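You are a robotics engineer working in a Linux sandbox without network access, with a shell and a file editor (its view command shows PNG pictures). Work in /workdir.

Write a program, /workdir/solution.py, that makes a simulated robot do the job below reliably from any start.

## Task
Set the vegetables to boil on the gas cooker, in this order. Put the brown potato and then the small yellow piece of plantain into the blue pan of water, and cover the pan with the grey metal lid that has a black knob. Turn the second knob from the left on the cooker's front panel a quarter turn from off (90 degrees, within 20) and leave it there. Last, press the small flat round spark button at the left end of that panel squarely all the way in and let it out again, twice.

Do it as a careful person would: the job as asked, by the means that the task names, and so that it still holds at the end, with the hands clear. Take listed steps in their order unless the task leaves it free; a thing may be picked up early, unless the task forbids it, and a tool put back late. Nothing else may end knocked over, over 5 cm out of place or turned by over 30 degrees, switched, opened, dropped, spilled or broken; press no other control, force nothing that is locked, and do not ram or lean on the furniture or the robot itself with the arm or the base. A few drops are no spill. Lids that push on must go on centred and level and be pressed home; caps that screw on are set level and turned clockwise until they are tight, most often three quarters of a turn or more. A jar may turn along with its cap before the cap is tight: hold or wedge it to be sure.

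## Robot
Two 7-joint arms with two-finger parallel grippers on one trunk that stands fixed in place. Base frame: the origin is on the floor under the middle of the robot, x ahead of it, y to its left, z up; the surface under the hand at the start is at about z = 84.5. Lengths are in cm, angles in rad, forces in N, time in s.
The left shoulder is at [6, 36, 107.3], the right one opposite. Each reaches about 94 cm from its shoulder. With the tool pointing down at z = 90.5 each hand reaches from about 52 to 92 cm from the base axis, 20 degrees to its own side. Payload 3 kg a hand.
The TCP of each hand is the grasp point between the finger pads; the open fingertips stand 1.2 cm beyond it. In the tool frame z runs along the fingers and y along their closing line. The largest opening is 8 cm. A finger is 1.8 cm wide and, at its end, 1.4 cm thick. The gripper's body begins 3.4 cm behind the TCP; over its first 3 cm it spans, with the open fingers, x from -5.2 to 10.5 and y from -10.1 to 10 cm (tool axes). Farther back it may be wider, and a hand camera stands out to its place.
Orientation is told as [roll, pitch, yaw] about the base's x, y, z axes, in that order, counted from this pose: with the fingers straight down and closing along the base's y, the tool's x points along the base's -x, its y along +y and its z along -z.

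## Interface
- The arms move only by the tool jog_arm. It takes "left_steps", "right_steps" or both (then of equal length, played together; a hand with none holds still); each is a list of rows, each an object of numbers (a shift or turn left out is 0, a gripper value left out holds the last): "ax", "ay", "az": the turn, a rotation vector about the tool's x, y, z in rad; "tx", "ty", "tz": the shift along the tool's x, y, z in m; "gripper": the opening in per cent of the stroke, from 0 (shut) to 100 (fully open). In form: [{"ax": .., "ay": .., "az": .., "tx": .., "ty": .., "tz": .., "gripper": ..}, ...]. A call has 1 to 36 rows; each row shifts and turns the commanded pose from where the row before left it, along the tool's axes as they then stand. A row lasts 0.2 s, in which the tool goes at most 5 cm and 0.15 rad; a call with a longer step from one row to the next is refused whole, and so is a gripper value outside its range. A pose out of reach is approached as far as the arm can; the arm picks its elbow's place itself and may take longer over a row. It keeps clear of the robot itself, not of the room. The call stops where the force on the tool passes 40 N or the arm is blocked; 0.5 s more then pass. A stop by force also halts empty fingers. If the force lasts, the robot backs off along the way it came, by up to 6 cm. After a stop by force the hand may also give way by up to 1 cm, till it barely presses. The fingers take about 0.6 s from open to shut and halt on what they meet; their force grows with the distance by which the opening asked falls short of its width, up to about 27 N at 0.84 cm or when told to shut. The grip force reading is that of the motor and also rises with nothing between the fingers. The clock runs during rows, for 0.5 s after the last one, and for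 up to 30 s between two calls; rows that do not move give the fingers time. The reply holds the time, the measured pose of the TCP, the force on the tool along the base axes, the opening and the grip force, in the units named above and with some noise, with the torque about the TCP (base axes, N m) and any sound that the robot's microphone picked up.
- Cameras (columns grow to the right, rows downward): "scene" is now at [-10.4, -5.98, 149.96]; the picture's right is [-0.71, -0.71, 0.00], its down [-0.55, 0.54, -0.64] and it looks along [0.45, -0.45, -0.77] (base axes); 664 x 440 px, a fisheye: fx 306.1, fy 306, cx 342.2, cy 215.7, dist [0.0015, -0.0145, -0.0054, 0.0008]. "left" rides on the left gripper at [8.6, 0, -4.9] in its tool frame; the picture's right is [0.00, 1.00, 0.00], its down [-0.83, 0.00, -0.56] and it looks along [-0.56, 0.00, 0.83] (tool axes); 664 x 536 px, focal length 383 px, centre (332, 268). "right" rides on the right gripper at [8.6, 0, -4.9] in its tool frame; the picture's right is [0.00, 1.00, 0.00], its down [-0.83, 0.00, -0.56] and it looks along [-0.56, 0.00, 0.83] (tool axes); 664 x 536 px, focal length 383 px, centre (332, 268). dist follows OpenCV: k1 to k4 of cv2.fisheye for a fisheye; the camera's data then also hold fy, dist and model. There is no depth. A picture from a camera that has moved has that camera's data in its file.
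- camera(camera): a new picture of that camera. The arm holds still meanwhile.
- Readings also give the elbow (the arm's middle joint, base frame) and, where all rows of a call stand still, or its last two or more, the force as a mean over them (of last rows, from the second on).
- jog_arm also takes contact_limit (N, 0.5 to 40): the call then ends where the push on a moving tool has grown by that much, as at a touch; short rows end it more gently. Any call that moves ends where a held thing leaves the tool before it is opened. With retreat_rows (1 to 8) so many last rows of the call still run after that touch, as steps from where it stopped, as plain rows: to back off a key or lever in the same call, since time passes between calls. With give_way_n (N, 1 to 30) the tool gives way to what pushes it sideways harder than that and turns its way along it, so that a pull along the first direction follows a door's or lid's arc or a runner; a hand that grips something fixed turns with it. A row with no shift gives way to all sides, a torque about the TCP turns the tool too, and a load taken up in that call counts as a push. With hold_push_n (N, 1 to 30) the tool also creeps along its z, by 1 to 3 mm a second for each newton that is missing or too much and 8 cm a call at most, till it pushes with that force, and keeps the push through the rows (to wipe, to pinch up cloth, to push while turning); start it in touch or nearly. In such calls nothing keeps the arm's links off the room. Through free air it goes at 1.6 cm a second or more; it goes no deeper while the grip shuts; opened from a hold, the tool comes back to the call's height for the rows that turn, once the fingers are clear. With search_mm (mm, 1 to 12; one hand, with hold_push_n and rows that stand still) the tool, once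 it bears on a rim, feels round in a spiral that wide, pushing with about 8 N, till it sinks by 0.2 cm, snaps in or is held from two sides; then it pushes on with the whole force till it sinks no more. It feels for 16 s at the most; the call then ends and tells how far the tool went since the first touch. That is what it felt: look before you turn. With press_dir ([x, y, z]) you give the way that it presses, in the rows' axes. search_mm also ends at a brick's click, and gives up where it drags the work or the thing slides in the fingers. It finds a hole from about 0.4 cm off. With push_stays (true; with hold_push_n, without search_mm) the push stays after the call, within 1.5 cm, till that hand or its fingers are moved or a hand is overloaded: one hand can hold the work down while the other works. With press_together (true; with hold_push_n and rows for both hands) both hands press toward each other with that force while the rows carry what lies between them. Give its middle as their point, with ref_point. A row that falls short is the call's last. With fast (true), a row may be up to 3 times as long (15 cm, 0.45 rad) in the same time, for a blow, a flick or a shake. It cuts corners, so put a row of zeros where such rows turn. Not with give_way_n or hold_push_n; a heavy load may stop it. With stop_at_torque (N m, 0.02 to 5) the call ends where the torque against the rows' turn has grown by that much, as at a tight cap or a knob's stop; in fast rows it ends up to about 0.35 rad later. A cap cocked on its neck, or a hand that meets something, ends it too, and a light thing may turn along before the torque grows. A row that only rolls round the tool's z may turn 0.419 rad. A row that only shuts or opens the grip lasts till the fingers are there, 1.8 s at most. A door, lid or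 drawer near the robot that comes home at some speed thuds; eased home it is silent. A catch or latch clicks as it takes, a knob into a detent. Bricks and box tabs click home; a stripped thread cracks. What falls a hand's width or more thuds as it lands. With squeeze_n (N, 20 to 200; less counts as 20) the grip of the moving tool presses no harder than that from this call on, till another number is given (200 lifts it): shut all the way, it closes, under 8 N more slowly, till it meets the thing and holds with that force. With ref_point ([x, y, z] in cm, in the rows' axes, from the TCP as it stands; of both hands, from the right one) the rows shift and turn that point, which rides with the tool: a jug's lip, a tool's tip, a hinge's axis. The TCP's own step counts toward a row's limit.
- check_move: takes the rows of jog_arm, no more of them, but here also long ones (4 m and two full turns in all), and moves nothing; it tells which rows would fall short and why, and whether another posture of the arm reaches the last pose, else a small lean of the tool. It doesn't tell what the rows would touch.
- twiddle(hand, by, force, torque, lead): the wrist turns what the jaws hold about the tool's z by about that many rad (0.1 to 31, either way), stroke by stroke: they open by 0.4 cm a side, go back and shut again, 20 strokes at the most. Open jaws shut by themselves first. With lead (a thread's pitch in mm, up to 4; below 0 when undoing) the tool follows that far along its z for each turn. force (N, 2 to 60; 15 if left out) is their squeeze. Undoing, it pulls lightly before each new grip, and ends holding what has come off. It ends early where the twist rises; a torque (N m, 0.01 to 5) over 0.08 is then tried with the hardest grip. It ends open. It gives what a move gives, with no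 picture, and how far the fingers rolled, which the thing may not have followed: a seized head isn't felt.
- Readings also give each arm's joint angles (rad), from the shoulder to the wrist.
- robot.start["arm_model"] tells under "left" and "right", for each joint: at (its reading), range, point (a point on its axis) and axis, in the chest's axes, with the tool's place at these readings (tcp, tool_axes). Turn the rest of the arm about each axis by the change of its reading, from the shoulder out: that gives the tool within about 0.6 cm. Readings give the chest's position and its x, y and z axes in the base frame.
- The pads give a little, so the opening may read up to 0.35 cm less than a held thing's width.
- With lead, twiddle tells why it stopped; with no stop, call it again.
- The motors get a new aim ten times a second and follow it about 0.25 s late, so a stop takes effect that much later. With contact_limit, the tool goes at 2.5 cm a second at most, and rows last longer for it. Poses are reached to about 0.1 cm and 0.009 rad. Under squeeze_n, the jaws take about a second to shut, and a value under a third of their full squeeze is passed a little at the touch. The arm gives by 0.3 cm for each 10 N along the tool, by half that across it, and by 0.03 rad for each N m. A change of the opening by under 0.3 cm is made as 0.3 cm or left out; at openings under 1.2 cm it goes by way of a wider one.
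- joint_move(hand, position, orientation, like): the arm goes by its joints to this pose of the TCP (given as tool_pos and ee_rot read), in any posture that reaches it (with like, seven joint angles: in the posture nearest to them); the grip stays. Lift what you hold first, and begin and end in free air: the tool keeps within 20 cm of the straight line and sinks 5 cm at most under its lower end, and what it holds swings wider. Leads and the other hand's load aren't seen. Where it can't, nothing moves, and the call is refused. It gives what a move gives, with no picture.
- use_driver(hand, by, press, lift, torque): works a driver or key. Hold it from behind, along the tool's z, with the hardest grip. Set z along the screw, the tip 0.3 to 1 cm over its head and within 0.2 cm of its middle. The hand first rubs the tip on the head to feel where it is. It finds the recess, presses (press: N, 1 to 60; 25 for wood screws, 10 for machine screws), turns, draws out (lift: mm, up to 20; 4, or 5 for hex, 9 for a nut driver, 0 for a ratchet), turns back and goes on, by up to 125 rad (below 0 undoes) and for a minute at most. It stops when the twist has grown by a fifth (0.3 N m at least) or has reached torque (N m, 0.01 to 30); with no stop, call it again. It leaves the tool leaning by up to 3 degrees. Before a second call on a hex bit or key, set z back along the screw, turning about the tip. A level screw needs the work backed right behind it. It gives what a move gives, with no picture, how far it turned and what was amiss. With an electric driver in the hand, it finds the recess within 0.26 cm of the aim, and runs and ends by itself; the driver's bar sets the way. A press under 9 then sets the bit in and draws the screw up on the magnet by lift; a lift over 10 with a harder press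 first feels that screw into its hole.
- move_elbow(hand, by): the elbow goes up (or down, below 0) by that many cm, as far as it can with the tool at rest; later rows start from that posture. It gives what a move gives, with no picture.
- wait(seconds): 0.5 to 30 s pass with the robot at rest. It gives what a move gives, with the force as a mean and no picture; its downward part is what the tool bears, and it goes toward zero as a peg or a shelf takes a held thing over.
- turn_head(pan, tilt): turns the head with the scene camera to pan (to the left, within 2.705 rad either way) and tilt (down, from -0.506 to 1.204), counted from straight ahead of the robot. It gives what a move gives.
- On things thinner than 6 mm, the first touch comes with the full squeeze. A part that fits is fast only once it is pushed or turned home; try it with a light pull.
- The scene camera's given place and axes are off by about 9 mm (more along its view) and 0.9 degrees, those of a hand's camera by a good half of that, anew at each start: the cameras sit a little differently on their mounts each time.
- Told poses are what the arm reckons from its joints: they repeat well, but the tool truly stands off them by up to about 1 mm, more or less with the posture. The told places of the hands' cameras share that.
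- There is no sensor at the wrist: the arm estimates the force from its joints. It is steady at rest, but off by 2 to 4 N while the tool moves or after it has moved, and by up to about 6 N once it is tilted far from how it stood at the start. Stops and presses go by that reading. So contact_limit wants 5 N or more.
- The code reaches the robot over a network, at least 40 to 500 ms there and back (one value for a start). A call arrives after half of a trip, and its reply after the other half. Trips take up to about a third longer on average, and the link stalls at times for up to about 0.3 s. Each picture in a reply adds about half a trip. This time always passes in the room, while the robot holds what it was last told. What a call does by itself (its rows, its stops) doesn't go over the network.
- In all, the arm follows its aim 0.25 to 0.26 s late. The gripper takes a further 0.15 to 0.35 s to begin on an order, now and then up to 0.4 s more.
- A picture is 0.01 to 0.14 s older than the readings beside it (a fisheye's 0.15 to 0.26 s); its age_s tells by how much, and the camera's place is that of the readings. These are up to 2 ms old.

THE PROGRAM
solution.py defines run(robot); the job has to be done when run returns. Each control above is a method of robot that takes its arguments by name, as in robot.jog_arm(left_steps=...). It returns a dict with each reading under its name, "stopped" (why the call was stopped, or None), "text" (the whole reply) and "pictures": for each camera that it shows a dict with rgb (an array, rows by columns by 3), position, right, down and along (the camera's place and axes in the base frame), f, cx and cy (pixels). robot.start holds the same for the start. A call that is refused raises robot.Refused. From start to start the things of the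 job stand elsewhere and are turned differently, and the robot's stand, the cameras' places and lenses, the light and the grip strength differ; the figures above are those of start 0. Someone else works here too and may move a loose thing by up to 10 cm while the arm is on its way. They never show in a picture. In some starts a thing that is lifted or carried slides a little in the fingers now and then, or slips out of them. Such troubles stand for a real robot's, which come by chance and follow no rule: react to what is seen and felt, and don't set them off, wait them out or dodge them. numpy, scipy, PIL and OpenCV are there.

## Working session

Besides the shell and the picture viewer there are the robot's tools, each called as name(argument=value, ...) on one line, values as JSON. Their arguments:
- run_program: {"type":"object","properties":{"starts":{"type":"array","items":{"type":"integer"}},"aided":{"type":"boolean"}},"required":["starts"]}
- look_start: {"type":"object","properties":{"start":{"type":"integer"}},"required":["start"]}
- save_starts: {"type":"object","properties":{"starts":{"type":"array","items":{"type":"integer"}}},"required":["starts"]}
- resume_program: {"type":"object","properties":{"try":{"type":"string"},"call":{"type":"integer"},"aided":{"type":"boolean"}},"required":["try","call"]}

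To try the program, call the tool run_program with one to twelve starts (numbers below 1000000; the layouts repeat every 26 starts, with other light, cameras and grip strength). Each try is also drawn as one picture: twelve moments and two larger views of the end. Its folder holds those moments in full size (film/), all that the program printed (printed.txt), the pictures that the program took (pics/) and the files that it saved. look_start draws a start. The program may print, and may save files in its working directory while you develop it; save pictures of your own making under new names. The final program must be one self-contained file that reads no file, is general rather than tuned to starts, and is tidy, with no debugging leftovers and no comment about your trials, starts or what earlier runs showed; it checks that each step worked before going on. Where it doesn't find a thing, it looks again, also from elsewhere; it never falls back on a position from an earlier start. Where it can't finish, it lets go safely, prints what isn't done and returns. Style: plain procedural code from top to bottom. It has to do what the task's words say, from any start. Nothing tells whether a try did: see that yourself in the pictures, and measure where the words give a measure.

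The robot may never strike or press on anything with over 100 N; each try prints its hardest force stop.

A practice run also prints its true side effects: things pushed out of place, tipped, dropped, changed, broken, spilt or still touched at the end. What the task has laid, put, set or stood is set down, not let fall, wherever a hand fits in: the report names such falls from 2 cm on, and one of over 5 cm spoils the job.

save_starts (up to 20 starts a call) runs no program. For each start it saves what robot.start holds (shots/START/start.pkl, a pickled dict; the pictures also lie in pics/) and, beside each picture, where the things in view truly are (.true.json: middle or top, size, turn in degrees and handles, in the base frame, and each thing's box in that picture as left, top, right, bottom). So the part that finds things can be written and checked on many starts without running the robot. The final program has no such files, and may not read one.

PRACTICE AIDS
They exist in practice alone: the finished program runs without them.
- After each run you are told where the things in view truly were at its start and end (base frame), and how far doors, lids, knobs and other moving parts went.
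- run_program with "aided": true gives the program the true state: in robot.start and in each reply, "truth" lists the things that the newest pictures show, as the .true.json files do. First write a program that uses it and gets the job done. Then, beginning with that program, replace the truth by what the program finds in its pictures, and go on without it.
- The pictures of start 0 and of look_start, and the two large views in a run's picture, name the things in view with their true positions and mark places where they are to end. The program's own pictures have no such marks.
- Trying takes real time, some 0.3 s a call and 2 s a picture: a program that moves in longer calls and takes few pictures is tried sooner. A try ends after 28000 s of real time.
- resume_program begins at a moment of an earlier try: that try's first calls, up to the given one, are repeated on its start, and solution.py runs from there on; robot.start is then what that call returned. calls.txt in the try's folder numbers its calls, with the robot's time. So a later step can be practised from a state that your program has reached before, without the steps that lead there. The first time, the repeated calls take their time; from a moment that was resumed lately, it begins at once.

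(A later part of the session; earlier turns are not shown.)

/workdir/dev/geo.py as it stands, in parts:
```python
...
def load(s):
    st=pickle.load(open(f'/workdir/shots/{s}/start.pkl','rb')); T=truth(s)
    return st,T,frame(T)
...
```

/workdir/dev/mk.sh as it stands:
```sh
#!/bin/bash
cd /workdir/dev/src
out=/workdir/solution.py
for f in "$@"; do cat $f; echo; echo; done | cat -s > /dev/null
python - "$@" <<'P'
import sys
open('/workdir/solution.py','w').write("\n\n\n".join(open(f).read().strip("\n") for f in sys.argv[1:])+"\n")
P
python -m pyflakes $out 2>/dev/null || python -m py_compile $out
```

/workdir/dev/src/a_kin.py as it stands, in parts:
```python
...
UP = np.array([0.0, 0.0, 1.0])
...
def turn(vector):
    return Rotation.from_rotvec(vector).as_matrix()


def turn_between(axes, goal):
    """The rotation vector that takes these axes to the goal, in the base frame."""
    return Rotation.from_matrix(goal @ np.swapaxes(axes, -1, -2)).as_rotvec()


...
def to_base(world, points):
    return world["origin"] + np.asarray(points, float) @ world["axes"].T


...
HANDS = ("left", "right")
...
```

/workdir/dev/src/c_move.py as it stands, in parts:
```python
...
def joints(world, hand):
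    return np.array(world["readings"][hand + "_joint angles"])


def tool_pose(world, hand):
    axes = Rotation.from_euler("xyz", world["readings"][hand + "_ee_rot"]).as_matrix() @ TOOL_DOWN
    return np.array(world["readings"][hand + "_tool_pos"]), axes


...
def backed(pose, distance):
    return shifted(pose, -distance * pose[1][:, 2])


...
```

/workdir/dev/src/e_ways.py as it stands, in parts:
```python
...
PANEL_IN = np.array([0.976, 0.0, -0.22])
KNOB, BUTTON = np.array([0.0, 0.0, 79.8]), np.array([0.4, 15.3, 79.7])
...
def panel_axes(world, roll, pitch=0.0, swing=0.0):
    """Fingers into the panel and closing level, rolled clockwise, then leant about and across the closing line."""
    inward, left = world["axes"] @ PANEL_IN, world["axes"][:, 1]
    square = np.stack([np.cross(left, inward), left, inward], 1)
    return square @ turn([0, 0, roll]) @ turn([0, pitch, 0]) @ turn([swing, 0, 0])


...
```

```bash
cd /workdir; echo 0; awk '/view_panel/{f=1} f' runs/012_start0/log.txt | cut -c1-200 | head -40; echo 19; tail -22 runs/012_start19/log.txt | cut -c1-200
```

```text
0
102 t155 joint r view_panel>reach_view>reach>park>travel [13.5, -15.6, 106.6] w 8.01 0.1 F [0.6, -1.2, -0.6] 
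103 t156 joint r view_panel>reach_view>reach>park>travel [8.4, -27.2, 105.7] w 8.01 0.0 F [-0.2, -1.2, -0.4] 
104 t158 joint r view_panel>reach_view>reach>park>travel [-0.5, -36.8, 104.9] w 8.01 0.1 F [0.1, -1.3, 0.3] 
105 t160 joint r view_panel>reach_view>reach>park>travel [-12.4, -43.1, 104.4] w 8.01 0.1 F [0.7, -2.5, -0.1] 
   = park right -> True cpu 0.0
106 t165 jog_a l view_panel>reach_view>reach>jog [-7.5, 6.0, 90.4] w 8.01 0.0 F [0.7, -0.5, 0.1] 
   = reach -> {'hand': 'left', 'cost': 2.83, 'total': 3.87} cpu 0.1
107 pic 24 left turn_knob>view_panel>snap
   = read_panel -> 0.0 cpu 0.0
108 t166 joint l reach>travel [-4.9, 12.5, 84.8] w 8.01 0.2 F [1.6, -1.0, -0.5] 
109 t168 joint l reach>travel [-7.2, 12.4, 79.1] w 8.01 0.0 F [3.1, -0.2, 0.6] 
110 t170 joint l reach>travel [-10.7, 12.5, 74.0] w 8.01 0.1 F [2.7, -0.3, -0.9] 
  REFUSED joint_move turn_knob>reach>travel it found no way there; nothing moved
  REFUSED joint_move turn_knob>reach>travel it found no way there; nothing moved
  REFUSED joint_move turn_knob>reach>travel it found no way there; nothing moved
111 t172 jog_a l reach>jog [-6.9, 5.6, 77.9] w 8.01 0.0 F [3.4, 0.7, -1.4] 
   = reach -> {'hand': 'left', 'cost': 0.69, 'total': 5.95} cpu 0.8
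112 t173 jog_a l set_fingers [-6.9, 5.6, 78.0] w 2.62 0.0 F [3.4, 0.8, -1.3] 
113 t176 jog_a l jog [-6.9, 5.6, 78.0] w 2.62 0.1 F [3.4, 0.7, -1.3] 
114 t177 jog_a l set_fingers [-6.9, 5.6, 78.0] w 0.0 19.5 F [3.5, 0.7, -1.4] 
115 t178 jog_a l set_fingers [-6.9, 5.6, 78.0] w 2.59 0.0 F [3.5, 0.8, -0.9] 
116 t179 jog_a l jog [-6.9, 5.6, 78.0] w 2.59 0.1 F [3.4, 0.8, -0.9] 
117 t180 jog_a l set_fingers [-6.9, 5.6, 78.0] w 7.94 0.1 F [3.5, 0.9, -0.9] 
118 t182 joint l view_panel>reach_view>reach>travel [-8.4, 7.7, 78.2] w 7.94 0.0 F [2.5, -0.1, -1.4] 
119 t183 joint l view_panel>reach_view>reach>travel [-12.2, 18.5, 70.9] w 7.94 0.1 F [1.9, -1.0, 0.5] 
120 t185 joint l view_panel>reach_view>reach>travel [-18.0, 26.6, 65.3] w 7.94 0.1 F [2.8, -2.1, 0.1] 
121 t187 joint l view_panel>reach_view>reach>travel [-7.5, 6.1, 90.2] w 7.94 0.0 F [2.1, -0.3, -1.4] 
   = reach -> {'hand': 'left', 'cost': 1.83, 'total': 2.63} cpu 0.1
122 pic 25 left turn_knob>view_panel>snap
   = read_panel -> 0.0 cpu 0.0
123 t190 joint l reach>travel [-13.5, 13.7, 77.6] w 7.94 0.2 F [2.3, -0.9, 0.2] 
124 t192 joint l reach>travel [-11.7, 12.1, 75.4] w 7.94 0.2 F [3.5, 0.2, -0.4] 
125 t194 joint l reach>travel [-10.7, 9.7, 73.6] w 7.94 0.0 F [3.3, -0.3, -0.6] 
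  REFUSED joint_move turn_knob>reach>travel it found no way there; nothing moved
  REFUSED joint_move turn_knob>reach>travel it found no way there; nothing moved
  REFUSED joint_move turn_knob>reach>travel it found no way there; nothing moved
126 t196 jog_a l reach>jog [-8.1, 5.9, 76.7] w 7.94 0.0 F [2.2, 0.5, -0.1] 
   = reach -> {'hand': 'left', 'cost': 0.69, 'total': 5.95} cpu 1.1
127 t197 jog_a l set_fingers [-8.1, 5.9, 76.7] w 2.55 0.0 F [2.0, 0.4, 0.1] 
128 t204 jog_a l jog [-6.7, 5.3, 77.1] w 2.55 0.1 F [3.4, 1.7, -0.4] 
19
109 t148 joint l view_panel>reach_view>reach>travel [-48.1, 60.9, 95.5] w 8.0 0.1 F [1.3, 2.0, 1.7] 
110 t149 joint l view_panel>reach_view>reach>travel [-46.8, 64.7, 83.8] w 8.0 0.2 F [0.6, -0.5, 2.4] 
111 t151 joint l view_panel>reach_view>reach>travel [-17.7, 47.6, 86.0] w 8.0 0.0 F [-0.8, 0.1, 0.7] 
  REFUSED joint_move turn_knob>view_panel>reach_view>reach>travel it found no way there; nothing moved
   = reach -> None cpu 3.0
  REFUSED joint_move turn_knob>view_panel>reach_view>reach>travel it found no way there; nothing moved
   = reach -> None cpu 0.0
112 t155 joint l view_panel>reach_view>reach>travel [-17.0, 55.1, 91.2] w 8.0 0.1 F [1.0, -1.2, 1.0] 
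  REFUSED joint_move turn_knob>view_panel>reach_view>reach>travel it found no way there; nothing moved
   = reach -> None cpu 0.1
   = reach -> None cpu 2.9
113 t160 joint l view_panel>reach_view>reach>travel [-24.4, 63.3, 82.2] w 8.0 0.0 F [1.9, -1.4, 0.3] 
114 t162 joint l view_panel>reach_view>reach>travel [-9.8, 39.8, 85.5] w 8.0 0.2 F [0.0, -1.3, -0.8] 
  REFUSED joint_move turn_knob>view_panel>reach_view>reach>travel it found no way there; nothing moved
   = reach -> None cpu 0.1
  REFUSED joint_move turn_knob>view_panel>reach_view>reach>travel it found no way there; nothing moved
   = reach -> None cpu 0.0
   = reach -> None cpu 2.0
   = reach -> None cpu 2.0
115 t168 joint l park>travel [-28.7, 54.6, 99.6] w 8.0 0.1 F [1.0, -0.1, 0.8] 
116 t170 joint l park>travel [-52.5, 56.4, 104.5] w 8.0 0.1 F [0.3, 0.8, 2.2] 
   = park left -> True cpu 0.0
```

```bash
cd /workdir; for s in 0 13 19; do echo $s; grep "close_gently" runs/012_start$s/log.txt | awk '{print $2,$3,$4,$(NF-6),$(NF-5),$(NF-4)}' | tr '\n' ';'; echo; done; sed -n 80,90p runs/012_start16/log.txt | cut -c1-200; cd dev;  python -c "
import pickle,cv2,numpy as np
d=pickle.load(open('../runs/012_start16/data.pkl','rb'))
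ims=[]
for i,s in enumerate(d['shots']):
    if 'plantain_in_hand' in s['tag'] or ('still' in s['tag'] and 8<i<15):
        im=cv2.imdecode(s['png'],1)[...,::-1].copy(); ims.append(im)
        print(i,s['tag'],[t for t in s['truth'] if 'plantain' in t['name']], s['r']['right_ee_rot'])
cv2.imwrite('../view/a.png',np.hstack(ims[:2]))
"
```

```text
0
t76 jog_a r w 4.69 0.1;t77 wait r w 4.69 0.0;t78 jog_a r w 4.41 0.2;t79 wait r w 4.41 0.0;t81 jog_a r w 3.99 0.2;t82 wait r w 3.99 0.0;t83 jog_a r w 3.71 0.0;t84 wait r w 3.71 0.5;t85 jog_a r w 3.53 3.1;t86 wait r w 3.53 2.8;
13
t100 jog_a r w 4.71 0.2;t101 wait r w 4.71 0.0;t102 jog_a r w 4.41 0.1;t104 wait r w 4.41 0.1;t105 jog_a r w 3.99 0.0;t106 wait r w 3.99 0.1;t107 jog_a r w 3.72 0.4;t108 wait r w 3.72 0.2;t109 jog_a r w 3.5 4.8;t110 wait r w 3.5 4.7;
19
t72 jog_a r w 4.7 0.0;t74 wait r w 4.7 0.1;t75 jog_a r w 4.42 0.0;t76 wait r w 4.42 0.1;t77 jog_a r w 4.0 0.1;t78 wait r w 4.0 0.0;t79 jog_a r w 3.71 0.0;t80 wait r w 3.71 0.3;t82 jog_a r w 3.46 5.7;t83 wait r w 3.46 5.4;
   = sight plantain -> {'place': [11.2, 38.1, 89.9]} cpu 0.0
   = measure plantain -> {'place': [11.2, 38.1, 89.9], 'narrow': 2.11} cpu 0.0
52 t78 jog_a r take>reach>jog [6.4, 33.8, 97.2] w 7.99 0.0 F [-1.4, -1.0, 1.9] 
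   = reach -> {'hand': 'right', 'firm': True, 'cost': 7.12, 'total': 7.86} cpu 0.1
53 pic 11 right put_in_pan>take>still_there>snap
   = sight plantain -> {'place': [11.2, 38.1, 89.9]} cpu 0.0
   = still_there right plantain -> True cpu 0.0
54 t80 jog_a r take>set_fingers [6.4, 33.8, 97.2] w 6.01 0.1 F [-1.3, -1.0, 1.2] 
55 t81 jog_a r take>jog [8.4, 35.7, 94.5] w 6.01 0.1 F [-1.1, -0.5, 1.3] 
56 t84 jog_a r take>jog [11.2, 38.1, 90.8] w 6.01 0.0 F [-1.8, -1.5, 1.0] 
57 t85 jog_a r take>close_gently>set_fingers [11.2, 38.1, 90.8] w 4.7 0.1 F [-1.7, -1.3, 1.2] 
11 put_in_pan>take>still_there>snap [{'name': 'fried plantain piece', 'centre': [74.7, 24.4, 89.9], 'size': [3.7, 3.7, 2.8], 'yaw': 6.0, 'tilt': 0, 'foot_top_z': [88.5, 91.3]}] [0.002, 0.803, -2.422]
12 put_in_pan>take>holds>plantain_in_hand>snap [{'name': 'fried plantain piece', 'centre': [74.7, 24.3, 90.9], 'size': [3.7, 3.7, 2.8], 'yaw': 5.0, 'tilt': 0, 'foot_top_z': [89.5, 92.3]}] [0.002, 0.801, -2.414]
13 put_in_pan>carry>holds>plantain_in_hand>snap [{'name': 'fried plantain piece', 'centre': [72.5, 22.3, 96.0], 'size': [3.7, 3.7, 2.8], 'yaw': 5.0, 'tilt': 0, 'foot_top_z': [94.6, 97.4]}] [0.004, 0.804, -2.422]
14 put_in_pan>lower_into_pan>carry>holds>plantain_in_hand>snap [{'name': 'fried plantain piece', 'centre': [81.5, -9.6, 102.1], 'size': [3.7, 3.7, 2.8], 'yaw': -144.0, 'tilt': 58, 'foot_top_z': [99.2, 105.1]}] [0.0, -0.213, 1.576]
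```

View /workdir/view/a.png

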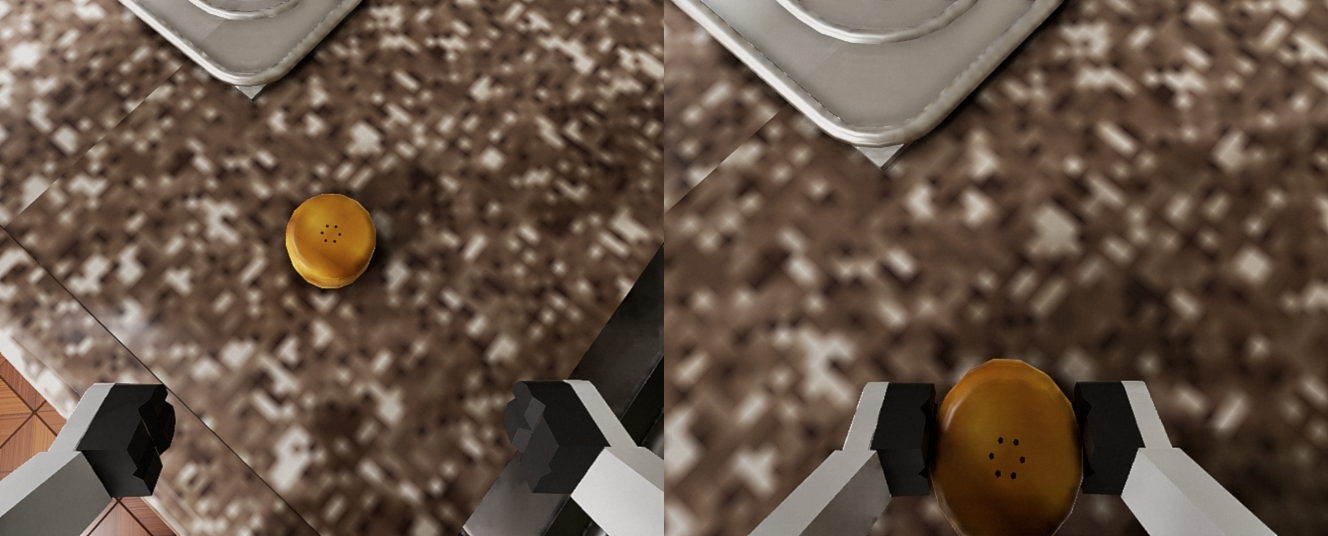

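```bash
cd /workdir; cat > solution.py <<'E'
import numpy as np
def run(robot):
    def go(seq, **k):
        out = []
        for w in seq:
            r = robot.jog_arm(right_steps=[{"gripper": w / 8 * 100}], **k)
            out.append(f"{w}: {r['right_gripper_width']} {r['right_grip_force']}" + (" STOP" if r["stopped"] else ""))
            if w < 3.75:
                r = robot.wait(seconds=1.0); out.append(f"({r['right_gripper_width']} {r['right_grip_force']})")
        print(*out, sep="  ")
    go([4.5, 4.2, 3.9, 3.6, 4.5])
    go([3.6, 4.5])
    go([4.1, 3.8, 3.5, 4.5])
    go([3.9, 3.6, 4.5])
    go([3.5, 4.5])
    go([3.9, 3.6, 3.3, 4.5])
    go([3.9, 3.6, 4.5])
    go([4.0, 3.7, 3.4, 4.5])
    go([3.9, 3.6, 4.5])
E
```

```text
(no output)
```

resume_program(try="012_start16", call=56)

```text
start 16: the program ran to its end; ended at 136 s after 41 calls; force stops 0; side effects: plantain piece broken; picture: runs/013_start16/film.png
truly, at the start (base frame, cm): potato middle [95.9, 27.9, 91.2], turned -65.0 degrees; milk pan middle [82.0, -14.4, 91.9], turned -90.0 degrees; fried plantain piece middle [74.7, 24.4, 89.9], turned 6.0 degrees; pot lid middle [89.5, -31.0, 89.9], turned -90.0 degrees; front left ring knob middle [63.5, -13.7, 79.8], turned to 0.0 degrees (shut 0.0, open 150.0); spark button middle [64.3, 1.6, 79.6], slid to -0.0 (shut 0.0, open 0.3); back right ring knob middle [63.5, -29.7, 79.8], turned to 0.0 degrees (shut 0.0, open 150.0); front right ring knob middle [63.5, -21.7, 79.8], turned to 0.0 degrees (shut 0.0, open 150.0); oven knob middle [63.5, -38.2, 79.8], turned to 0.0 degrees (shut 0.0, open 190.0)
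truly, at the end (base frame, cm): milk pan middle [81.8, -14.3, 91.9], turned -88.0 degrees; fried plantain piece middle [74.7, 24.3, 89.9], turned 6.0 degrees; pot lid middle [89.5, -31.0, 89.9], turned -90.0 degrees; front left ring knob middle [63.5, -13.7, 79.8], turned to 0.0 degrees (shut 0.0, open 150.0); back left ring knob middle [63.5, -5.7, 79.8], turned to 0.0 degrees (shut 0.0, open 150.0); pan support middle [93.5, -7.4, 86.1], turned -90.0 degrees; dish soap tub middle [116.2, 25.5, 91.8], turned -128.0 degrees; dish sponge middle [116.2, 25.5, 93.8]
truly, parts that move: front left ring knob turns from 0 (shut) to 150 (open) degrees: 0 at the start, 0 to 0 on the way, 0 at the end; spark button slides from 0 (shut) to 3 (open) mm: -0 at the start, -0 to -0 on the way, -0 at the end; back right ring knob turns from 0 (shut) to 150 (open) degrees: 0 at the start, 0 to 0 on the way, 0 at the end; front right ring knob turns from 0 (shut) to 150 (open) degrees: 0 at the start, 0 to 0 on the way, 0 at the end; oven knob turns from 0 (shut) to 190 (open) degrees: 0 at the start, 0 to 0 on the way, 0 at the end; back left ring knob turns from 0 (shut) to 150 (open) degrees: 0 at the start, 0 to 0 on the way, 0 at the end; hot tap turns from 0 (shut) to 120 (open) degrees: 0 at the start, 0 to 0 on the way, 0 at the end; tap spout turns from -50 (shut) to 50 (open) degrees: -42 at the start, -42 to -42 on the way, -42 at the end
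4.5: 4.49 0.1  4.2: 4.2 0.0  3.9: 3.91 0.0  3.6: 3.16 14.7  (3.6 0.1)  4.5: 4.49 0.0
3.6: 3.6 0.1  (3.6 0.1)  4.5: 4.49 0.0
4.1: 4.1 0.1  3.8: 3.79 0.0  3.5: 3.5 0.0  (3.5 0.0)  4.5: 4.49 0.0
3.9: 3.91 0.0  3.6: 3.6 0.0  (3.6 0.1)  4.5: 4.49 0.0
3.5: 3.5 0.1  (3.5 0.0)  4.5: 4.49 0.0
3.9: 3.91 0.0  3.6: 3.6 0.1  (3.6 0.0)  3.3: 2.93 15.6 STOP  (3.28 0.0)  4.5: 4.47 0.1
3.9: 3.86 0.2  3.6: 3.57 0.0  (3.57 0.0)  4.5: 4.47 0.1
4.0: 3.98 0.1  3.7: 3.67 0.0  (3.67 0.1)  3.4: 3.37 0.0  (3.37 0.1)  4.5: 4.47 0.0
3.9: 3.86 0.0  3.6: 3.57 0.0  (3.57 0.1)  4.5: 4.47 0.1
```

```bash
cd /workdir; cat > solution.py <<'E'
import numpy as np
H = "left"
def run(robot):
    def rd(r): return f"{r[H+'_gripper_width']}/{r[H+'_grip_force']}" + ("!" if r["stopped"] else "")
    def jog(rows, **k): return robot.jog_arm(**{H + "_steps": rows}, **k)
    def g(w): return {"gripper": w / 8 * 100}
    turns = [0]
    def trial(tag, rows, **k):
        t = jog([g(4.5)])["time"]
        r = jog(rows, **k); out = [f"{r['time']-t:.1f}s", rd(r)]
        for _ in range(2):
            r = robot.wait(seconds=0.5); out.append(rd(r))
        print(tag, *out)
        if r[H + "_grip_force"] < 0.7:
            jog([g(5.5)], squeeze_n=200); turns[0] += 1
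            jog([{"az": -0.35}] * 3 if turns[0] == 1 else [{"az": 0.35}] * 6)
            print(" turned")
        return turns[0] < 3
    wig = lambda w, n: [dict(g(w), tz=0.0002 * (-1) ** i) for i in range(n)]
    tests = [("sq20 3.5", [g(3.5)], dict(squeeze_n=20))] * 3 + [("sq20 3.4", [g(3.4)], dict(squeeze_n=20))] * 3 \
        + [("wig 3.5", wig(3.5, 6), dict(squeeze_n=200))] * 3 + [("3.6", [g(3.6)], {})] * 3 + [("3.5", [g(3.5)], {})] * 3 + [("3.4", [g(3.4)], {})] * 3
    for tag, rows, k in tests:
        if not trial(tag, rows, **k): break
E
```

```text
(no output)
```

resume_program(try="010_start16", call=51)

```text
start 16: the program ran to its end; ended at 126 s after 46 calls; force stops 0; side effects: plantain piece broken; picture: runs/014_start16/film.png
truly, at the start (base frame, cm): potato middle [95.9, 27.9, 91.2], turned -65.0 degrees; milk pan middle [82.0, -14.4, 91.9], turned -90.0 degrees; fried plantain piece middle [74.7, 24.4, 89.9], turned 6.0 degrees; pot lid middle [89.5, -31.0, 89.9], turned -90.0 degrees; front left ring knob middle [63.5, -13.7, 79.8], turned to 0.0 degrees (shut 0.0, open 150.0); spark button middle [64.3, 1.6, 79.6], slid to -0.0 (shut 0.0, open 0.3); back right ring knob middle [63.5, -29.7, 79.8], turned to 0.0 degrees (shut 0.0, open 150.0); front right ring knob middle [63.5, -21.7, 79.8], turned to 0.0 degrees (shut 0.0, open 150.0); oven knob middle [63.5, -38.2, 79.8], turned to 0.0 degrees (shut 0.0, open 190.0)
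truly, at the end (base frame, cm): potato middle [82.2, -8.4, 90.5], turned 120.0 degrees; milk pan middle [82.0, -14.4, 91.9], turned -88.0 degrees; fried plantain piece middle [74.7, 24.4, 89.9], turned 6.0 degrees; front left ring knob middle [63.5, -13.7, 79.8], turned to 0.0 degrees (shut 0.0, open 150.0); back left ring knob middle [63.5, -5.7, 79.8], turned to 0.0 degrees (shut 0.0, open 150.0); pan support middle [93.5, -7.4, 86.1], turned -90.0 degrees; dish soap tub middle [116.2, 25.5, 91.8], turned -128.0 degrees; dish sponge middle [116.2, 25.5, 93.8]
truly, parts that move: front left ring knob turns from 0 (shut) to 150 (open) degrees: 0 at the start, 0 to 0 on the way, 0 at the end; spark button slides from 0 (shut) to 3 (open) mm: -0 at the start, -0 to -0 on the way, -0 at the end; back right ring knob turns from 0 (shut) to 150 (open) degrees: 0 at the start, 0 to 0 on the way, 0 at the end; front right ring knob turns from 0 (shut) to 150 (open) degrees: 0 at the start, 0 to 0 on the way, 0 at the end; oven knob turns from 0 (shut) to 190 (open) degrees: 0 at the start, 0 to 0 on the way, 0 at the end; back left ring knob turns from 0 (shut) to 150 (open) degrees: 0 at the start, 0 to 0 on the way, 0 at the end
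sq20 3.5 1.5s 3.49/3.6! 3.49/3.4 3.49/3.3
sq20 3.5 1.1s 3.47/21.8 3.49/0.1 3.49/0.0
 turned
sq20 3.5 1.4s 3.43/3.4 3.43/3.4 3.43/3.1
sq20 3.4 1.7s 3.42/4.2! 3.42/3.9 3.42/3.9
sq20 3.4 1.2s 3.46/2.2 3.46/2.8 3.46/2.7
sq20 3.4 1.0s 3.47/3.3 3.46/2.3 3.46/3.0
wig 3.5 1.9s 3.51/2.1 3.51/1.6 3.51/1.9
wig 3.5 2.3s 3.44/3.9 3.44/3.0 3.44/2.9
wig 3.5 2.2s 3.54/0.0 3.54/0.1 3.54/0.1
 turned
3.6 1.2s 3.64/0.0 3.64/0.1 3.64/0.1
 turned
```

```bash
cd /workdir; cat > solution.py <<'E'
import numpy as np
def run(robot):
    H = "left" if robot.start["left_gripper_width"] < 7 else "right"
    def rd(r): return f"{r[H+'_gripper_width']}/{r[H+'_grip_force']}" + ("!" if r["stopped"] else "")
    def jog(rows, **k): return robot.jog_arm(**{H + "_steps": rows}, **k)
    def g(w): return {"gripper": w / 8 * 100}
    wig = lambda w, n: [dict(g(w), tz=0.0002 * (-1) ** i) for i in range(n)]
    styles = {"W": lambda w: wig(w, 10), "Z": lambda w: [g(w)] + [{}] * 8, "S": lambda w: [g(w)]}
    w0, line = 3.7, []
    for style in "W" * 14 + "Z" * 14 + "S" * 14:
        ask = round(w0 - 0.27, 1)
        t = jog([g(ask + 0.7)])["time"]
        r = jog(styles[style](ask)); a = rd(r); t = r["time"] - t
        r = robot.wait(seconds=1.0); F = r[H + "_grip_force"]
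        line.append(f"{style}{ask} {t:.1f}s {a}" + (f" KICK {rd(r)}" if F < 0.8 else ""))
        if F < 0.8: w0 -= 0.3
        else: w0 = 0.5 * w0 + 0.5 * (r[H + "_gripper_width"] + F / 23)
        if w0 < 2.2: break
    print("; ".join(line))
E
grep -n "close_gently" runs/012_start0/log.txt | head -1;  grep -n "close_gently" runs/012_start19/log.txt | head -1
```

```text
81:50 t76 jog_a r take>close_gently>set_fingers [3.5, 40.7, 90.9] w 4.69 0.1 F [1.0, -0.4, -0.1] 
86:55 t72 jog_a r take>close_gently>set_fingers [16.5, 29.2, 90.9] w 4.7 0.0 F [0.1, 1.0, -0.8] 
```

resume_program(try="010_start16", call=51)

```text
start 16: the program ran to its end; ended at 269 s after 126 calls; force stops 0; side effects: plantain piece broken; picture: runs/015_start16/film.png
truly, at the start (base frame, cm): potato middle [95.9, 27.9, 91.2], turned -65.0 degrees; milk pan middle [82.0, -14.4, 91.9], turned -90.0 degrees; fried plantain piece middle [74.7, 24.4, 89.9], turned 6.0 degrees; pot lid middle [89.5, -31.0, 89.9], turned -90.0 degrees; front left ring knob middle [63.5, -13.7, 79.8], turned to 0.0 degrees (shut 0.0, open 150.0); spark button middle [64.3, 1.6, 79.6], slid to -0.0 (shut 0.0, open 0.3); back right ring knob middle [63.5, -29.7, 79.8], turned to 0.0 degrees (shut 0.0, open 150.0); front right ring knob middle [63.5, -21.7, 79.8], turned to 0.0 degrees (shut 0.0, open 150.0); oven knob middle [63.5, -38.2, 79.8], turned to 0.0 degrees (shut 0.0, open 190.0)
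truly, at the end (base frame, cm): potato middle [82.2, -8.4, 90.5], turned 120.0 degrees; milk pan middle [82.0, -14.4, 91.9], turned -88.0 degrees; fried plantain piece middle [74.7, 24.4, 89.9], turned 6.0 degrees; front left ring knob middle [63.5, -13.7, 79.8], turned to 0.0 degrees (shut 0.0, open 150.0); back left ring knob middle [63.5, -5.7, 79.8], turned to 0.0 degrees (shut 0.0, open 150.0); pan support middle [93.5, -7.4, 86.1], turned -90.0 degrees; dish soap tub middle [116.2, 25.5, 91.8], turned -128.0 degrees; dish sponge middle [116.2, 25.5, 93.8]
truly, parts that move: front left ring knob turns from 0 (shut) to 150 (open) degrees: 0 at the start, 0 to 0 on the way, 0 at the end; spark button slides from 0 (shut) to 3 (open) mm: -0 at the start, -0 to -0 on the way, -0 at the end; back right ring knob turns from 0 (shut) to 150 (open) degrees: 0 at the start, 0 to 0 on the way, 0 at the end; front right ring knob turns from 0 (shut) to 150 (open) degrees: 0 at the start, 0 to 0 on the way, 0 at the end; oven knob turns from 0 (shut) to 190 (open) degrees: 0 at the start, 0 to 0 on the way, 0 at the end; back left ring knob turns from 0 (shut) to 150 (open) degrees: 0 at the start, 0 to 0 on the way, 0 at the end
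W3.4 3.0s 3.5/3.6; W3.4 3.2s 3.47/4.5; W3.4 2.7s 3.5/3.4; W3.4 1.4s 2.98/14.5! KICK 3.43/0.1; W3.1 1.1s 2.74/17.0! KICK 3.08/0.0; W2.8 3.0s 2.88/2.9; W2.8 1.6s 2.53/18.5! KICK 2.81/0.5; W2.5 3.2s 2.6/6.7; W2.5 3.2s 2.62/5.7; W2.6 3.1s 2.65/4.5; W2.6 2.8s 2.67/3.3; W2.6 2.8s 2.69/3.4; W2.6 3.0s 2.65/4.8; W2.6 2.7s 2.67/3.6; Z2.6 2.7s 2.69/3.3; Z2.6 1.5s 2.38/19.6!; Z2.7 2.6s 2.74/0.1 KICK 2.74/0.1; Z2.4 1.9s 2.23/20.9!; Z2.6 2.7s 2.6/0.2 KICK 2.6/0.1; Z2.3 2.8s 2.37/4.3; Z2.3 2.8s 2.39/3.4; Z2.3 2.7s 2.35/4.4; Z2.3 2.5s 2.38/3.1; Z2.3 2.5s 2.39/3.0; Z2.3 1.7s 2.2/23.1!; Z2.5 2.7s 2.51/0.1 KICK 2.51/0.1; Z2.2 1.8s 2.09/23.3!; Z2.5 2.8s 2.53/0.0 KICK 2.53/0.1; S2.2 1.4s 2.03/21.2!; S2.4 1.0s 2.44/0.1 KICK 2.44/0.1; S2.1 1.0s 2.18/5.0; S2.1 1.1s 2.23/3.5; S2.1 1.4s 2.18/5.0; S2.1 1.2s 2.23/3.2; S2.1 1.4s 2.18/4.9; S2.1 0.9s 2.23/3.5; S2.1 1.3s 2.18/5.2; S2.1 1.2s 2.21/3.6; S2.1 1.0s 2.18/4.8; S2.1 1.0s 2.23/3.3; S2.1 1.7s 1.99/23.1!; S2.4 1.0s 2.37/0.1 KICK 2.37/0.0
```

```bash
cd /workdir; cat > solution.py <<'E'
import numpy as np
def run(robot):
    H = "left" if robot.start["left_gripper_width"] < 7 else "right"
    def rd(r): return f"{r[H+'_gripper_width']}/{r[H+'_grip_force']}" + ("!" if r["stopped"] else "")
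    def jog(rows, **k): return robot.jog_arm(**{H + "_steps": rows}, **k)
    def g(w): return {"gripper": w / 8 * 100}
    w0, line, said = 3.7, [], set()
    for p in [0.27] * 16 + [0.45] * 10:
        ask = round(w0 - p, 1)
        t = jog([g(ask + 0.9)])["time"]
        r = jog([g(ask)]); a = rd(r); t = r["time"] - t
        if r["stopped"]: said.add(r["stopped"])
        r = robot.wait(seconds=1.5); F = r[H + "_grip_force"]
        line.append(f"{ask} {t:.1f}s {a}" + (f" KICK {rd(r)}" if F < 0.8 else ""))
        if F < 0.8: w0 -= 0.3
        else: w0 = 0.5 * w0 + 0.5 * (r[H + "_gripper_width"] + F / 23)
        if w0 < 2.2: break
    print("; ".join(line), said)
E
```

```text
(no output)
```

resume_program(try="012_start0", call=49)

```text
start 0: the program ran to its end; ended at 189 s after 78 calls; force stops 0; side effects: plantain piece is still touched; picture: runs/016_start0/film.png
truly, at the start (base frame, cm): potato middle [84.1, -40.8, 91.2], turned 142.0 degrees; milk pan middle [44.3, -57.6, 91.9], turned -135.0 degrees; fried plantain piece middle [63.0, -17.7, 89.9], turned -49.0 degrees; pot lid middle [37.8, -74.6, 89.9], turned -135.0 degrees; front left ring knob middle [31.7, -44.0, 79.8], turned to 0.0 degrees (shut 0.0, open 150.0); spark button middle [43.1, -33.7, 79.6], slid to -0.0 (shut 0.0, open 0.3)
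truly, at the end (base frame, cm): potato middle [47.7, -52.7, 90.5], turned 66.0 degrees; milk pan middle [44.3, -57.6, 91.9], turned -135.0 degrees; fried plantain piece middle [63.0, -17.7, 89.9], turned -48.0 degrees; front left ring knob middle [31.7, -44.0, 79.8], turned to 0.0 degrees (shut 0.0, open 150.0); spark button middle [43.1, -33.7, 79.6], slid to -0.0 (shut 0.0, open 0.3); back left ring knob middle [37.3, -38.3, 79.8], turned to 0.0 degrees (shut 0.0, open 150.0); pan support middle [57.4, -60.7, 86.1], turned -135.0 degrees
truly, parts that move: front left ring knob turns from 0 (shut) to 150 (open) degrees: 0 at the start, 0 to 0 on the way, 0 at the end; spark button slides from 0 (shut) to 3 (open) mm: -0 at the start, -0 to -0 on the way, -0 at the end; front right ring knob turns from 0 (shut) to 150 (open) degrees: 0 at the start, 0 to 0 on the way, 0 at the end; back left ring knob turns from 0 (shut) to 150 (open) degrees: 0 at the start, 0 to 0 on the way, 0 at the end; hot tap turns from 0 (shut) to 120 (open) degrees: 0 at the start, 0 to 0 on the way, 0 at the end; oven door turns from 0 (shut) to 88 (open) degrees: -0 at the start, -0 to -0 on the way, -0 at the end
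3.4 1.2s 3.53/3.5; 3.4 1.0s 3.53/3.0; 3.4 1.2s 3.53/3.2; 3.4 1.0s 3.53/2.9; 3.4 1.2s 3.53/2.7; 3.4 1.0s 3.53/3.1; 3.3 1.2s 3.39/4.0; 3.3 1.0s 3.43/3.7; 3.3 1.0s 3.46/3.8; 3.3 2.1s 3.43/3.1; 3.3 1.2s 3.46/3.0; 3.3 1.0s 3.39/4.5; 3.3 1.0s 3.43/3.5; 3.3 1.2s 3.43/3.2; 3.3 2.2s 3.39/2.9!; 3.3 1.0s 3.43/3.1; 3.1 1.2s 3.33/6.0; 3.1 1.2s 3.33/6.6; 3.2 1.0s 3.36/3.8; 3.1 1.2s 3.33/6.5; 3.1 1.2s 3.33/5.9; 3.1 1.2s 3.33/6.7; 3.2 1.2s 3.36/4.5; 3.1 1.2s 3.33/6.2; 3.1 1.1s 3.33/5.7; 3.1 1.2s 3.33/7.2 {'stopped in row 1 (right hand): the held thing left the tool; the commanded pose is now the measured one'}
```

```bash
cd /workdir; cat > solution.py <<'E'
import numpy as np
def run(robot):
    H = "left" if robot.start["left_gripper_width"] < 7 else "right"
    def rd(r): return f"{r[H+'_gripper_width']}/{r[H+'_grip_force']}" + ("!" if r["stopped"] else "")
    def jog(rows, **k): return robot.jog_arm(**{H + "_steps": rows}, **k)
    def g(w): return {"gripper": w / 8 * 100}
    def close(ask, back=0.9):
        jog([g(ask + back)])
        r = jog([g(ask)]); a = rd(r); big = r[H + "_grip_force"] > 12
        r = robot.wait(seconds=1.5)
        return a, r, big
    line = []
    for ask in [3.6] * 14 + [3.2] * 10:
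        a, r, big = close(ask)
        line.append(f"{ask} {a} ({rd(r)})")
    print("; ".join(line))
E
```

```text
(no output)
```

resume_program(try="010_start16", call=51)

```text
start 16: the program ran to its end; ended at 176 s after 72 calls; force stops 0; side effects: plantain piece is still touched; picture: runs/017_start16/film.png
truly, at the start (base frame, cm): potato middle [95.9, 27.9, 91.2], turned -65.0 degrees; milk pan middle [82.0, -14.4, 91.9], turned -90.0 degrees; fried plantain piece middle [74.7, 24.4, 89.9], turned 6.0 degrees; pot lid middle [89.5, -31.0, 89.9], turned -90.0 degrees; front left ring knob middle [63.5, -13.7, 79.8], turned to 0.0 degrees (shut 0.0, open 150.0); spark button middle [64.3, 1.6, 79.6], slid to -0.0 (shut 0.0, open 0.3); back right ring knob middle [63.5, -29.7, 79.8], turned to 0.0 degrees (shut 0.0, open 150.0); front right ring knob middle [63.5, -21.7, 79.8], turned to 0.0 degrees (shut 0.0, open 150.0); oven knob middle [63.5, -38.2, 79.8], turned to 0.0 degrees (shut 0.0, open 190.0)
truly, at the end (base frame, cm): potato middle [82.2, -8.4, 90.5], turned 120.0 degrees; milk pan middle [82.0, -14.4, 91.9], turned -88.0 degrees; fried plantain piece middle [74.7, 24.4, 89.9], turned 6.0 degrees; front left ring knob middle [63.5, -13.7, 79.8], turned to 0.0 degrees (shut 0.0, open 150.0); back left ring knob middle [63.5, -5.7, 79.8], turned to 0.0 degrees (shut 0.0, open 150.0); pan support middle [93.5, -7.4, 86.1], turned -90.0 degrees; dish soap tub middle [116.2, 25.5, 91.8], turned -128.0 degrees; dish sponge middle [116.2, 25.5, 93.8]
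truly, parts that move: front left ring knob turns from 0 (shut) to 150 (open) degrees: 0 at the start, 0 to 0 on the way, 0 at the end; spark button slides from 0 (shut) to 3 (open) mm: -0 at the start, -0 to -0 on the way, -0 at the end; back right ring knob turns from 0 (shut) to 150 (open) degrees: 0 at the start, 0 to 0 on the way, 0 at the end; front right ring knob turns from 0 (shut) to 150 (open) degrees: 0 at the start, 0 to 0 on the way, 0 at the end; oven knob turns from 0 (shut) to 190 (open) degrees: 0 at the start, 0 to 0 on the way, 0 at the end; back left ring knob turns from 0 (shut) to 150 (open) degrees: 0 at the start, 0 to 0 on the way, 0 at the end
3.6 3.63/1.3 (3.63/1.2); 3.6 3.51/3.5 (3.51/3.2); 3.6 3.51/3.5 (3.51/3.6); 3.6 3.51/3.9 (3.51/3.3); 3.6 3.5/2.8 (3.5/3.6); 3.6 3.51/3.1 (3.51/2.5); 3.6 3.51/2.9 (3.51/3.3); 3.6 3.5/3.4 (3.5/2.8); 3.6 3.51/3.1 (3.51/3.3); 3.6 3.51/2.9 (3.51/3.9); 3.6 3.51/4.1 (3.5/3.5); 3.6 3.51/3.2 (3.51/2.8); 3.6 3.51/3.5 (3.51/3.3); 3.6 3.51/3.7 (3.51/3.2); 3.2 3.36/8.9 (3.35/9.1); 3.2 3.37/7.3 (3.37/7.6); 3.2 3.35/9.2 (3.35/9.1); 3.2 3.37/7.3 (3.37/7.4); 3.2 3.35/8.6 (3.35/8.9); 3.2 3.37/7.2 (3.37/7.6); 3.2 3.36/5.8 (3.36/6.0); 3.2 3.35/7.3 (3.35/6.9); 3.2 3.29/9.4 (3.35/6.6); 3.2 3.35/6.5 (3.35/6.5)
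```

```bash
cd /workdir; cat > solution.py <<'E'
import numpy as np
def run(robot):
    H = "left" if robot.start["left_gripper_width"] < 7 else "right"
    def rd(r): return f"{r[H+'_gripper_width']}/{r[H+'_grip_force']}" + ("!" if r["stopped"] else "")
    def jog(rows, **k): return robot.jog_arm(**{H + "_steps": rows}, **k)
    def g(w): return {"gripper": w / 8 * 100}
    jog([{"az": -0.35}] * 3)
    for block in range(4):
        line = []
        for ask, back in [(3.3, 4.0), (3.3, 6.0), (3.3, 3.7), (3.2, 6.0), (3.2, 3.9)] * 2:
            jog([g(back)])
            a = rd(jog([g(ask)])); r = robot.wait(seconds=1.5)
            line.append(f"{back}>{ask} {a}" + ("" if r[H + "_grip_force"] > 1 else f" KICK {rd(r)}"))
        print("; ".join(line))
        jog([g(5.5)]); jog([{"az": 0.35}] * 2)
E
```

```text
(no output)
```

resume_program(try="010_start16", call=51)

```text
start 16: the program ran to its end; ended at 278 s after 129 calls; force stops 0; side effects: plantain piece broken; picture: runs/018_start16/film.png
truly, at the start (base frame, cm): potato middle [95.9, 27.9, 91.2], turned -65.0 degrees; milk pan middle [82.0, -14.4, 91.9], turned -90.0 degrees; fried plantain piece middle [74.7, 24.4, 89.9], turned 6.0 degrees; pot lid middle [89.5, -31.0, 89.9], turned -90.0 degrees; front left ring knob middle [63.5, -13.7, 79.8], turned to 0.0 degrees (shut 0.0, open 150.0); spark button middle [64.3, 1.6, 79.6], slid to -0.0 (shut 0.0, open 0.3); back right ring knob middle [63.5, -29.7, 79.8], turned to 0.0 degrees (shut 0.0, open 150.0); front right ring knob middle [63.5, -21.7, 79.8], turned to 0.0 degrees (shut 0.0, open 150.0); oven knob middle [63.5, -38.2, 79.8], turned to 0.0 degrees (shut 0.0, open 190.0)
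truly, at the end (base frame, cm): potato middle [82.2, -8.4, 90.5], turned 120.0 degrees; milk pan middle [82.0, -14.4, 91.9], turned -88.0 degrees; fried plantain piece middle [74.6, 24.3, 89.9], turned 5.0 degrees; front left ring knob middle [63.5, -13.7, 79.8], turned to 0.0 degrees (shut 0.0, open 150.0); back left ring knob middle [63.5, -5.7, 79.8], turned to 0.0 degrees (shut 0.0, open 150.0); pan support middle [93.5, -7.4, 86.1], turned -90.0 degrees; dish soap tub middle [116.2, 25.5, 91.8], turned -128.0 degrees; dish sponge middle [116.2, 25.5, 93.8]
truly, parts that move: front left ring knob turns from 0 (shut) to 150 (open) degrees: 0 at the start, 0 to 0 on the way, 0 at the end; spark button slides from 0 (shut) to 3 (open) mm: -0 at the start, -0 to -0 on the way, -0 at the end; back right ring knob turns from 0 (shut) to 150 (open) degrees: 0 at the start, 0 to 0 on the way, 0 at the end; front right ring knob turns from 0 (shut) to 150 (open) degrees: 0 at the start, 0 to 0 on the way, 0 at the end; oven knob turns from 0 (shut) to 190 (open) degrees: 0 at the start, 0 to 0 on the way, 0 at the end; back left ring knob turns from 0 (shut) to 150 (open) degrees: 0 at the start, 0 to 0 on the way, 0 at the end
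4.0>3.3 3.42/6.2; 6.0>3.3 3.42/6.0; 3.7>3.3 3.44/4.3; 6.0>3.2 3.33/8.0; 3.9>3.2 3.35/6.8; 4.0>3.3 3.42/3.7; 6.0>3.3 2.91/15.4! KICK 3.28/0.0; 3.7>3.3 3.28/0.1 KICK 3.28/0.0; 6.0>3.2 3.19/0.6 KICK 3.19/0.2; 3.9>3.2 3.21/1.0 KICK 3.21/0.1
4.0>3.3 3.04/19.4 KICK 3.3/0.0; 6.0>3.3 3.3/0.0 KICK 3.3/0.1; 3.7>3.3 3.3/0.0 KICK 3.3/0.0; 6.0>3.2 3.22/0.5 KICK 3.22/0.3; 3.9>3.2 3.22/0.1 KICK 3.22/0.2; 4.0>3.3 3.32/0.0 KICK 3.32/0.1; 6.0>3.3 3.32/0.0 KICK 3.32/0.0; 3.7>3.3 3.32/0.0 KICK 3.32/0.1; 6.0>3.2 3.23/0.6 KICK 3.23/0.6; 3.9>3.2 3.23/0.0 KICK 3.23/0.0
4.0>3.3 3.33/4.0; 6.0>3.3 3.33/3.2; 3.7>3.3 3.32/4.9; 6.0>3.2 3.28/5.5; 3.9>3.2 3.32/3.6; 4.0>3.3 2.9/15.1! KICK 3.29/0.1; 6.0>3.3 3.29/0.0 KICK 3.29/0.1; 3.7>3.3 3.29/0.0 KICK 3.29/0.1; 6.0>3.2 3.21/0.5 KICK 3.21/0.2; 3.9>3.2 3.21/0.3 KICK 3.21/0.2
4.0>3.3 3.32/0.7 KICK 3.32/0.7; 6.0>3.3 3.35/0.3 KICK 3.35/0.4; 3.7>3.3 3.35/0.1 KICK 3.35/0.1; 6.0>3.2 2.84/15.3! KICK 3.23/0.1; 3.9>3.2 3.23/0.1 KICK 3.23/0.1; 4.0>3.3 3.33/0.1 KICK 3.33/0.0; 6.0>3.3 3.33/0.0 KICK 3.33/0.1; 3.7>3.3 3.33/0.1 KICK 3.33/0.1; 6.0>3.2 3.23/0.1 KICK 3.23/0.1; 3.9>3.2 3.23/0.0 KICK 3.23/0.0
```

```bash
cd /workdir; cat > solution.py <<'E'
import numpy as np
def run(robot):
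    H = "left" if robot.start["left_gripper_width"] < 7 else "right"
    def rd(r): return f"{r[H+'_gripper_width']}/{r[H+'_grip_force']}" + ("!" if r["stopped"] else "")
    def jog(rows, **k): return robot.jog_arm(**{H + "_steps": rows}, **k)
    def g(w): return {"gripper": w / 8 * 100}
    w0, line = 3.7, []
    for i in range(50):
        ask = round(w0 - 0.48, 1)
        jog([g(6.0 if i % 2 else ask + 0.8)])
        a = rd(jog([g(ask)])); r = robot.wait(seconds=0.8); F = r[H + "_grip_force"]
        line.append(f"{ask} {a}" + (f" KICK {rd(r)}" if F < 0.8 else ""))
        w0 = w0 - 0.45 if F < 0.8 else 0.5 * w0 + 0.5 * (r[H + "_gripper_width"] + F / 23)
        if w0 < 2.2: break
    print("; ".join(line))
E
```

```text
(no output)
```

resume_program(try="010_start16", call=51)

```text
start 16: the program ran to its end; ended at 268 s after 150 calls; force stops 0; side effects: plantain piece is still touched; picture: runs/019_start16/film.png
truly, at the start (base frame, cm): potato middle [95.9, 27.9, 91.2], turned -65.0 degrees; milk pan middle [82.0, -14.4, 91.9], turned -90.0 degrees; fried plantain piece middle [74.7, 24.4, 89.9], turned 6.0 degrees; pot lid middle [89.5, -31.0, 89.9], turned -90.0 degrees; front left ring knob middle [63.5, -13.7, 79.8], turned to 0.0 degrees (shut 0.0, open 150.0); spark button middle [64.3, 1.6, 79.6], slid to -0.0 (shut 0.0, open 0.3); back right ring knob middle [63.5, -29.7, 79.8], turned to 0.0 degrees (shut 0.0, open 150.0); front right ring knob middle [63.5, -21.7, 79.8], turned to 0.0 degrees (shut 0.0, open 150.0); oven knob middle [63.5, -38.2, 79.8], turned to 0.0 degrees (shut 0.0, open 190.0)
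truly, at the end (base frame, cm): potato middle [82.2, -8.4, 90.5], turned 120.0 degrees; milk pan middle [82.0, -14.4, 91.9], turned -88.0 degrees; fried plantain piece middle [74.6, 24.4, 89.9], turned 7.0 degrees; front left ring knob middle [63.5, -13.7, 79.8], turned to 0.0 degrees (shut 0.0, open 150.0); back left ring knob middle [63.5, -5.7, 79.8], turned to 0.0 degrees (shut 0.0, open 150.0); pan support middle [93.5, -7.4, 86.1], turned -90.0 degrees; dish soap tub middle [116.2, 25.5, 91.8], turned -128.0 degrees; dish sponge middle [116.2, 25.5, 93.8]
truly, parts that move: front left ring knob turns from 0 (shut) to 150 (open) degrees: 0 at the start, 0 to 0 on the way, 0 at the end; spark button slides from 0 (shut) to 3 (open) mm: -0 at the start, -0 to -0 on the way, -0 at the end; back right ring knob turns from 0 (shut) to 150 (open) degrees: 0 at the start, 0 to 0 on the way, 0 at the end; front right ring knob turns from 0 (shut) to 150 (open) degrees: 0 at the start, 0 to 0 on the way, 0 at the end; oven knob turns from 0 (shut) to 190 (open) degrees: 0 at the start, 0 to 0 on the way, 0 at the end; back left ring knob turns from 0 (shut) to 150 (open) degrees: 0 at the start, 0 to 0 on the way, 0 at the end
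3.2 3.36/9.2; 3.2 3.37/7.8; 3.2 3.33/7.9; 3.2 3.36/6.9; 3.2 3.36/6.6; 3.2 3.35/7.1; 3.2 3.33/8.0; 3.2 3.35/6.7; 3.2 3.35/7.1; 3.2 3.35/6.3; 3.2 3.29/10.3; 3.2 3.35/6.9; 3.2 3.35/6.9; 3.2 3.32/7.9; 3.2 3.35/6.2; 3.2 3.35/6.1; 3.2 3.35/6.8; 3.2 3.35/6.6; 3.1 3.28/6.6; 3.1 3.26/7.0; 3.1 3.28/7.4; 3.1 3.26/7.5; 3.1 3.26/7.2; 3.1 3.28/6.9; 3.1 3.26/7.4; 3.1 3.28/7.6; 3.1 3.26/7.7; 3.1 3.26/6.8; 3.1 3.28/7.5; 3.1 3.26/7.3; 3.1 3.26/7.2; 3.1 3.26/7.5; 3.1 3.26/6.9; 3.1 3.26/7.1; 3.1 3.26/7.4; 3.1 3.26/7.1; 3.1 3.26/7.2; 3.1 3.28/7.1; 3.1 3.28/7.8; 3.1 3.26/7.6; 3.1 3.26/7.4; 3.1 3.26/6.7; 3.1 3.28/7.3; 3.1 3.26/7.1; 3.1 3.28/7.5; 3.1 3.26/6.9; 3.1 3.28/7.7; 3.1 3.26/6.8; 3.1 3.26/7.2; 3.1 3.26/7.3
```

```bash
cd /workdir/dev/src; cat > x_exp4.py <<'E'
def rows_to(world, hand, poses):
    path = [tool_pose(world, hand)] + list(poses)
    return [dict(zip(("tx", "ty", "tz", "ax", "ay", "az"), np.r_[(b[0] - a[0]) @ a[1] / 100, turn_between(a[1], b[1]) @ a[1]].tolist())) for a, b in zip(path, path[1:])]
def run(robot):
    world = {"robot": robot, "readings": robot.start, "random": np.random.default_rng(0), "things": {}, "in pan": {}, "parked": set(), "held": None}
    world["origin"] = np.array([31.7, -44.0, 0]); world["axes"] = turn(UP * np.radians(-45))
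    print(np.round(joints(world, "left"), 2), np.round(joints(world, "right"), 2))
    for hand in HANDS:
        for roll in (0, 180):
            axes = panel_axes(world, np.radians(roll)); p = to_base(world, KNOB) - 1.5 * world["axes"] @ PANEL_IN
            r = robot.check_move(**{hand + "_steps": rows_to(world, hand, [backed((p, axes), 2.8), (p, axes), (p, panel_axes(world, np.radians(roll + 90)))])})
            print(hand, roll, [k for k in r], r["text"][:900])
E
../mk.sh a_kin.py b_plan.py c_move.py e_ways.py f_truth.py x_exp4.py
```

```text
(no output)
```

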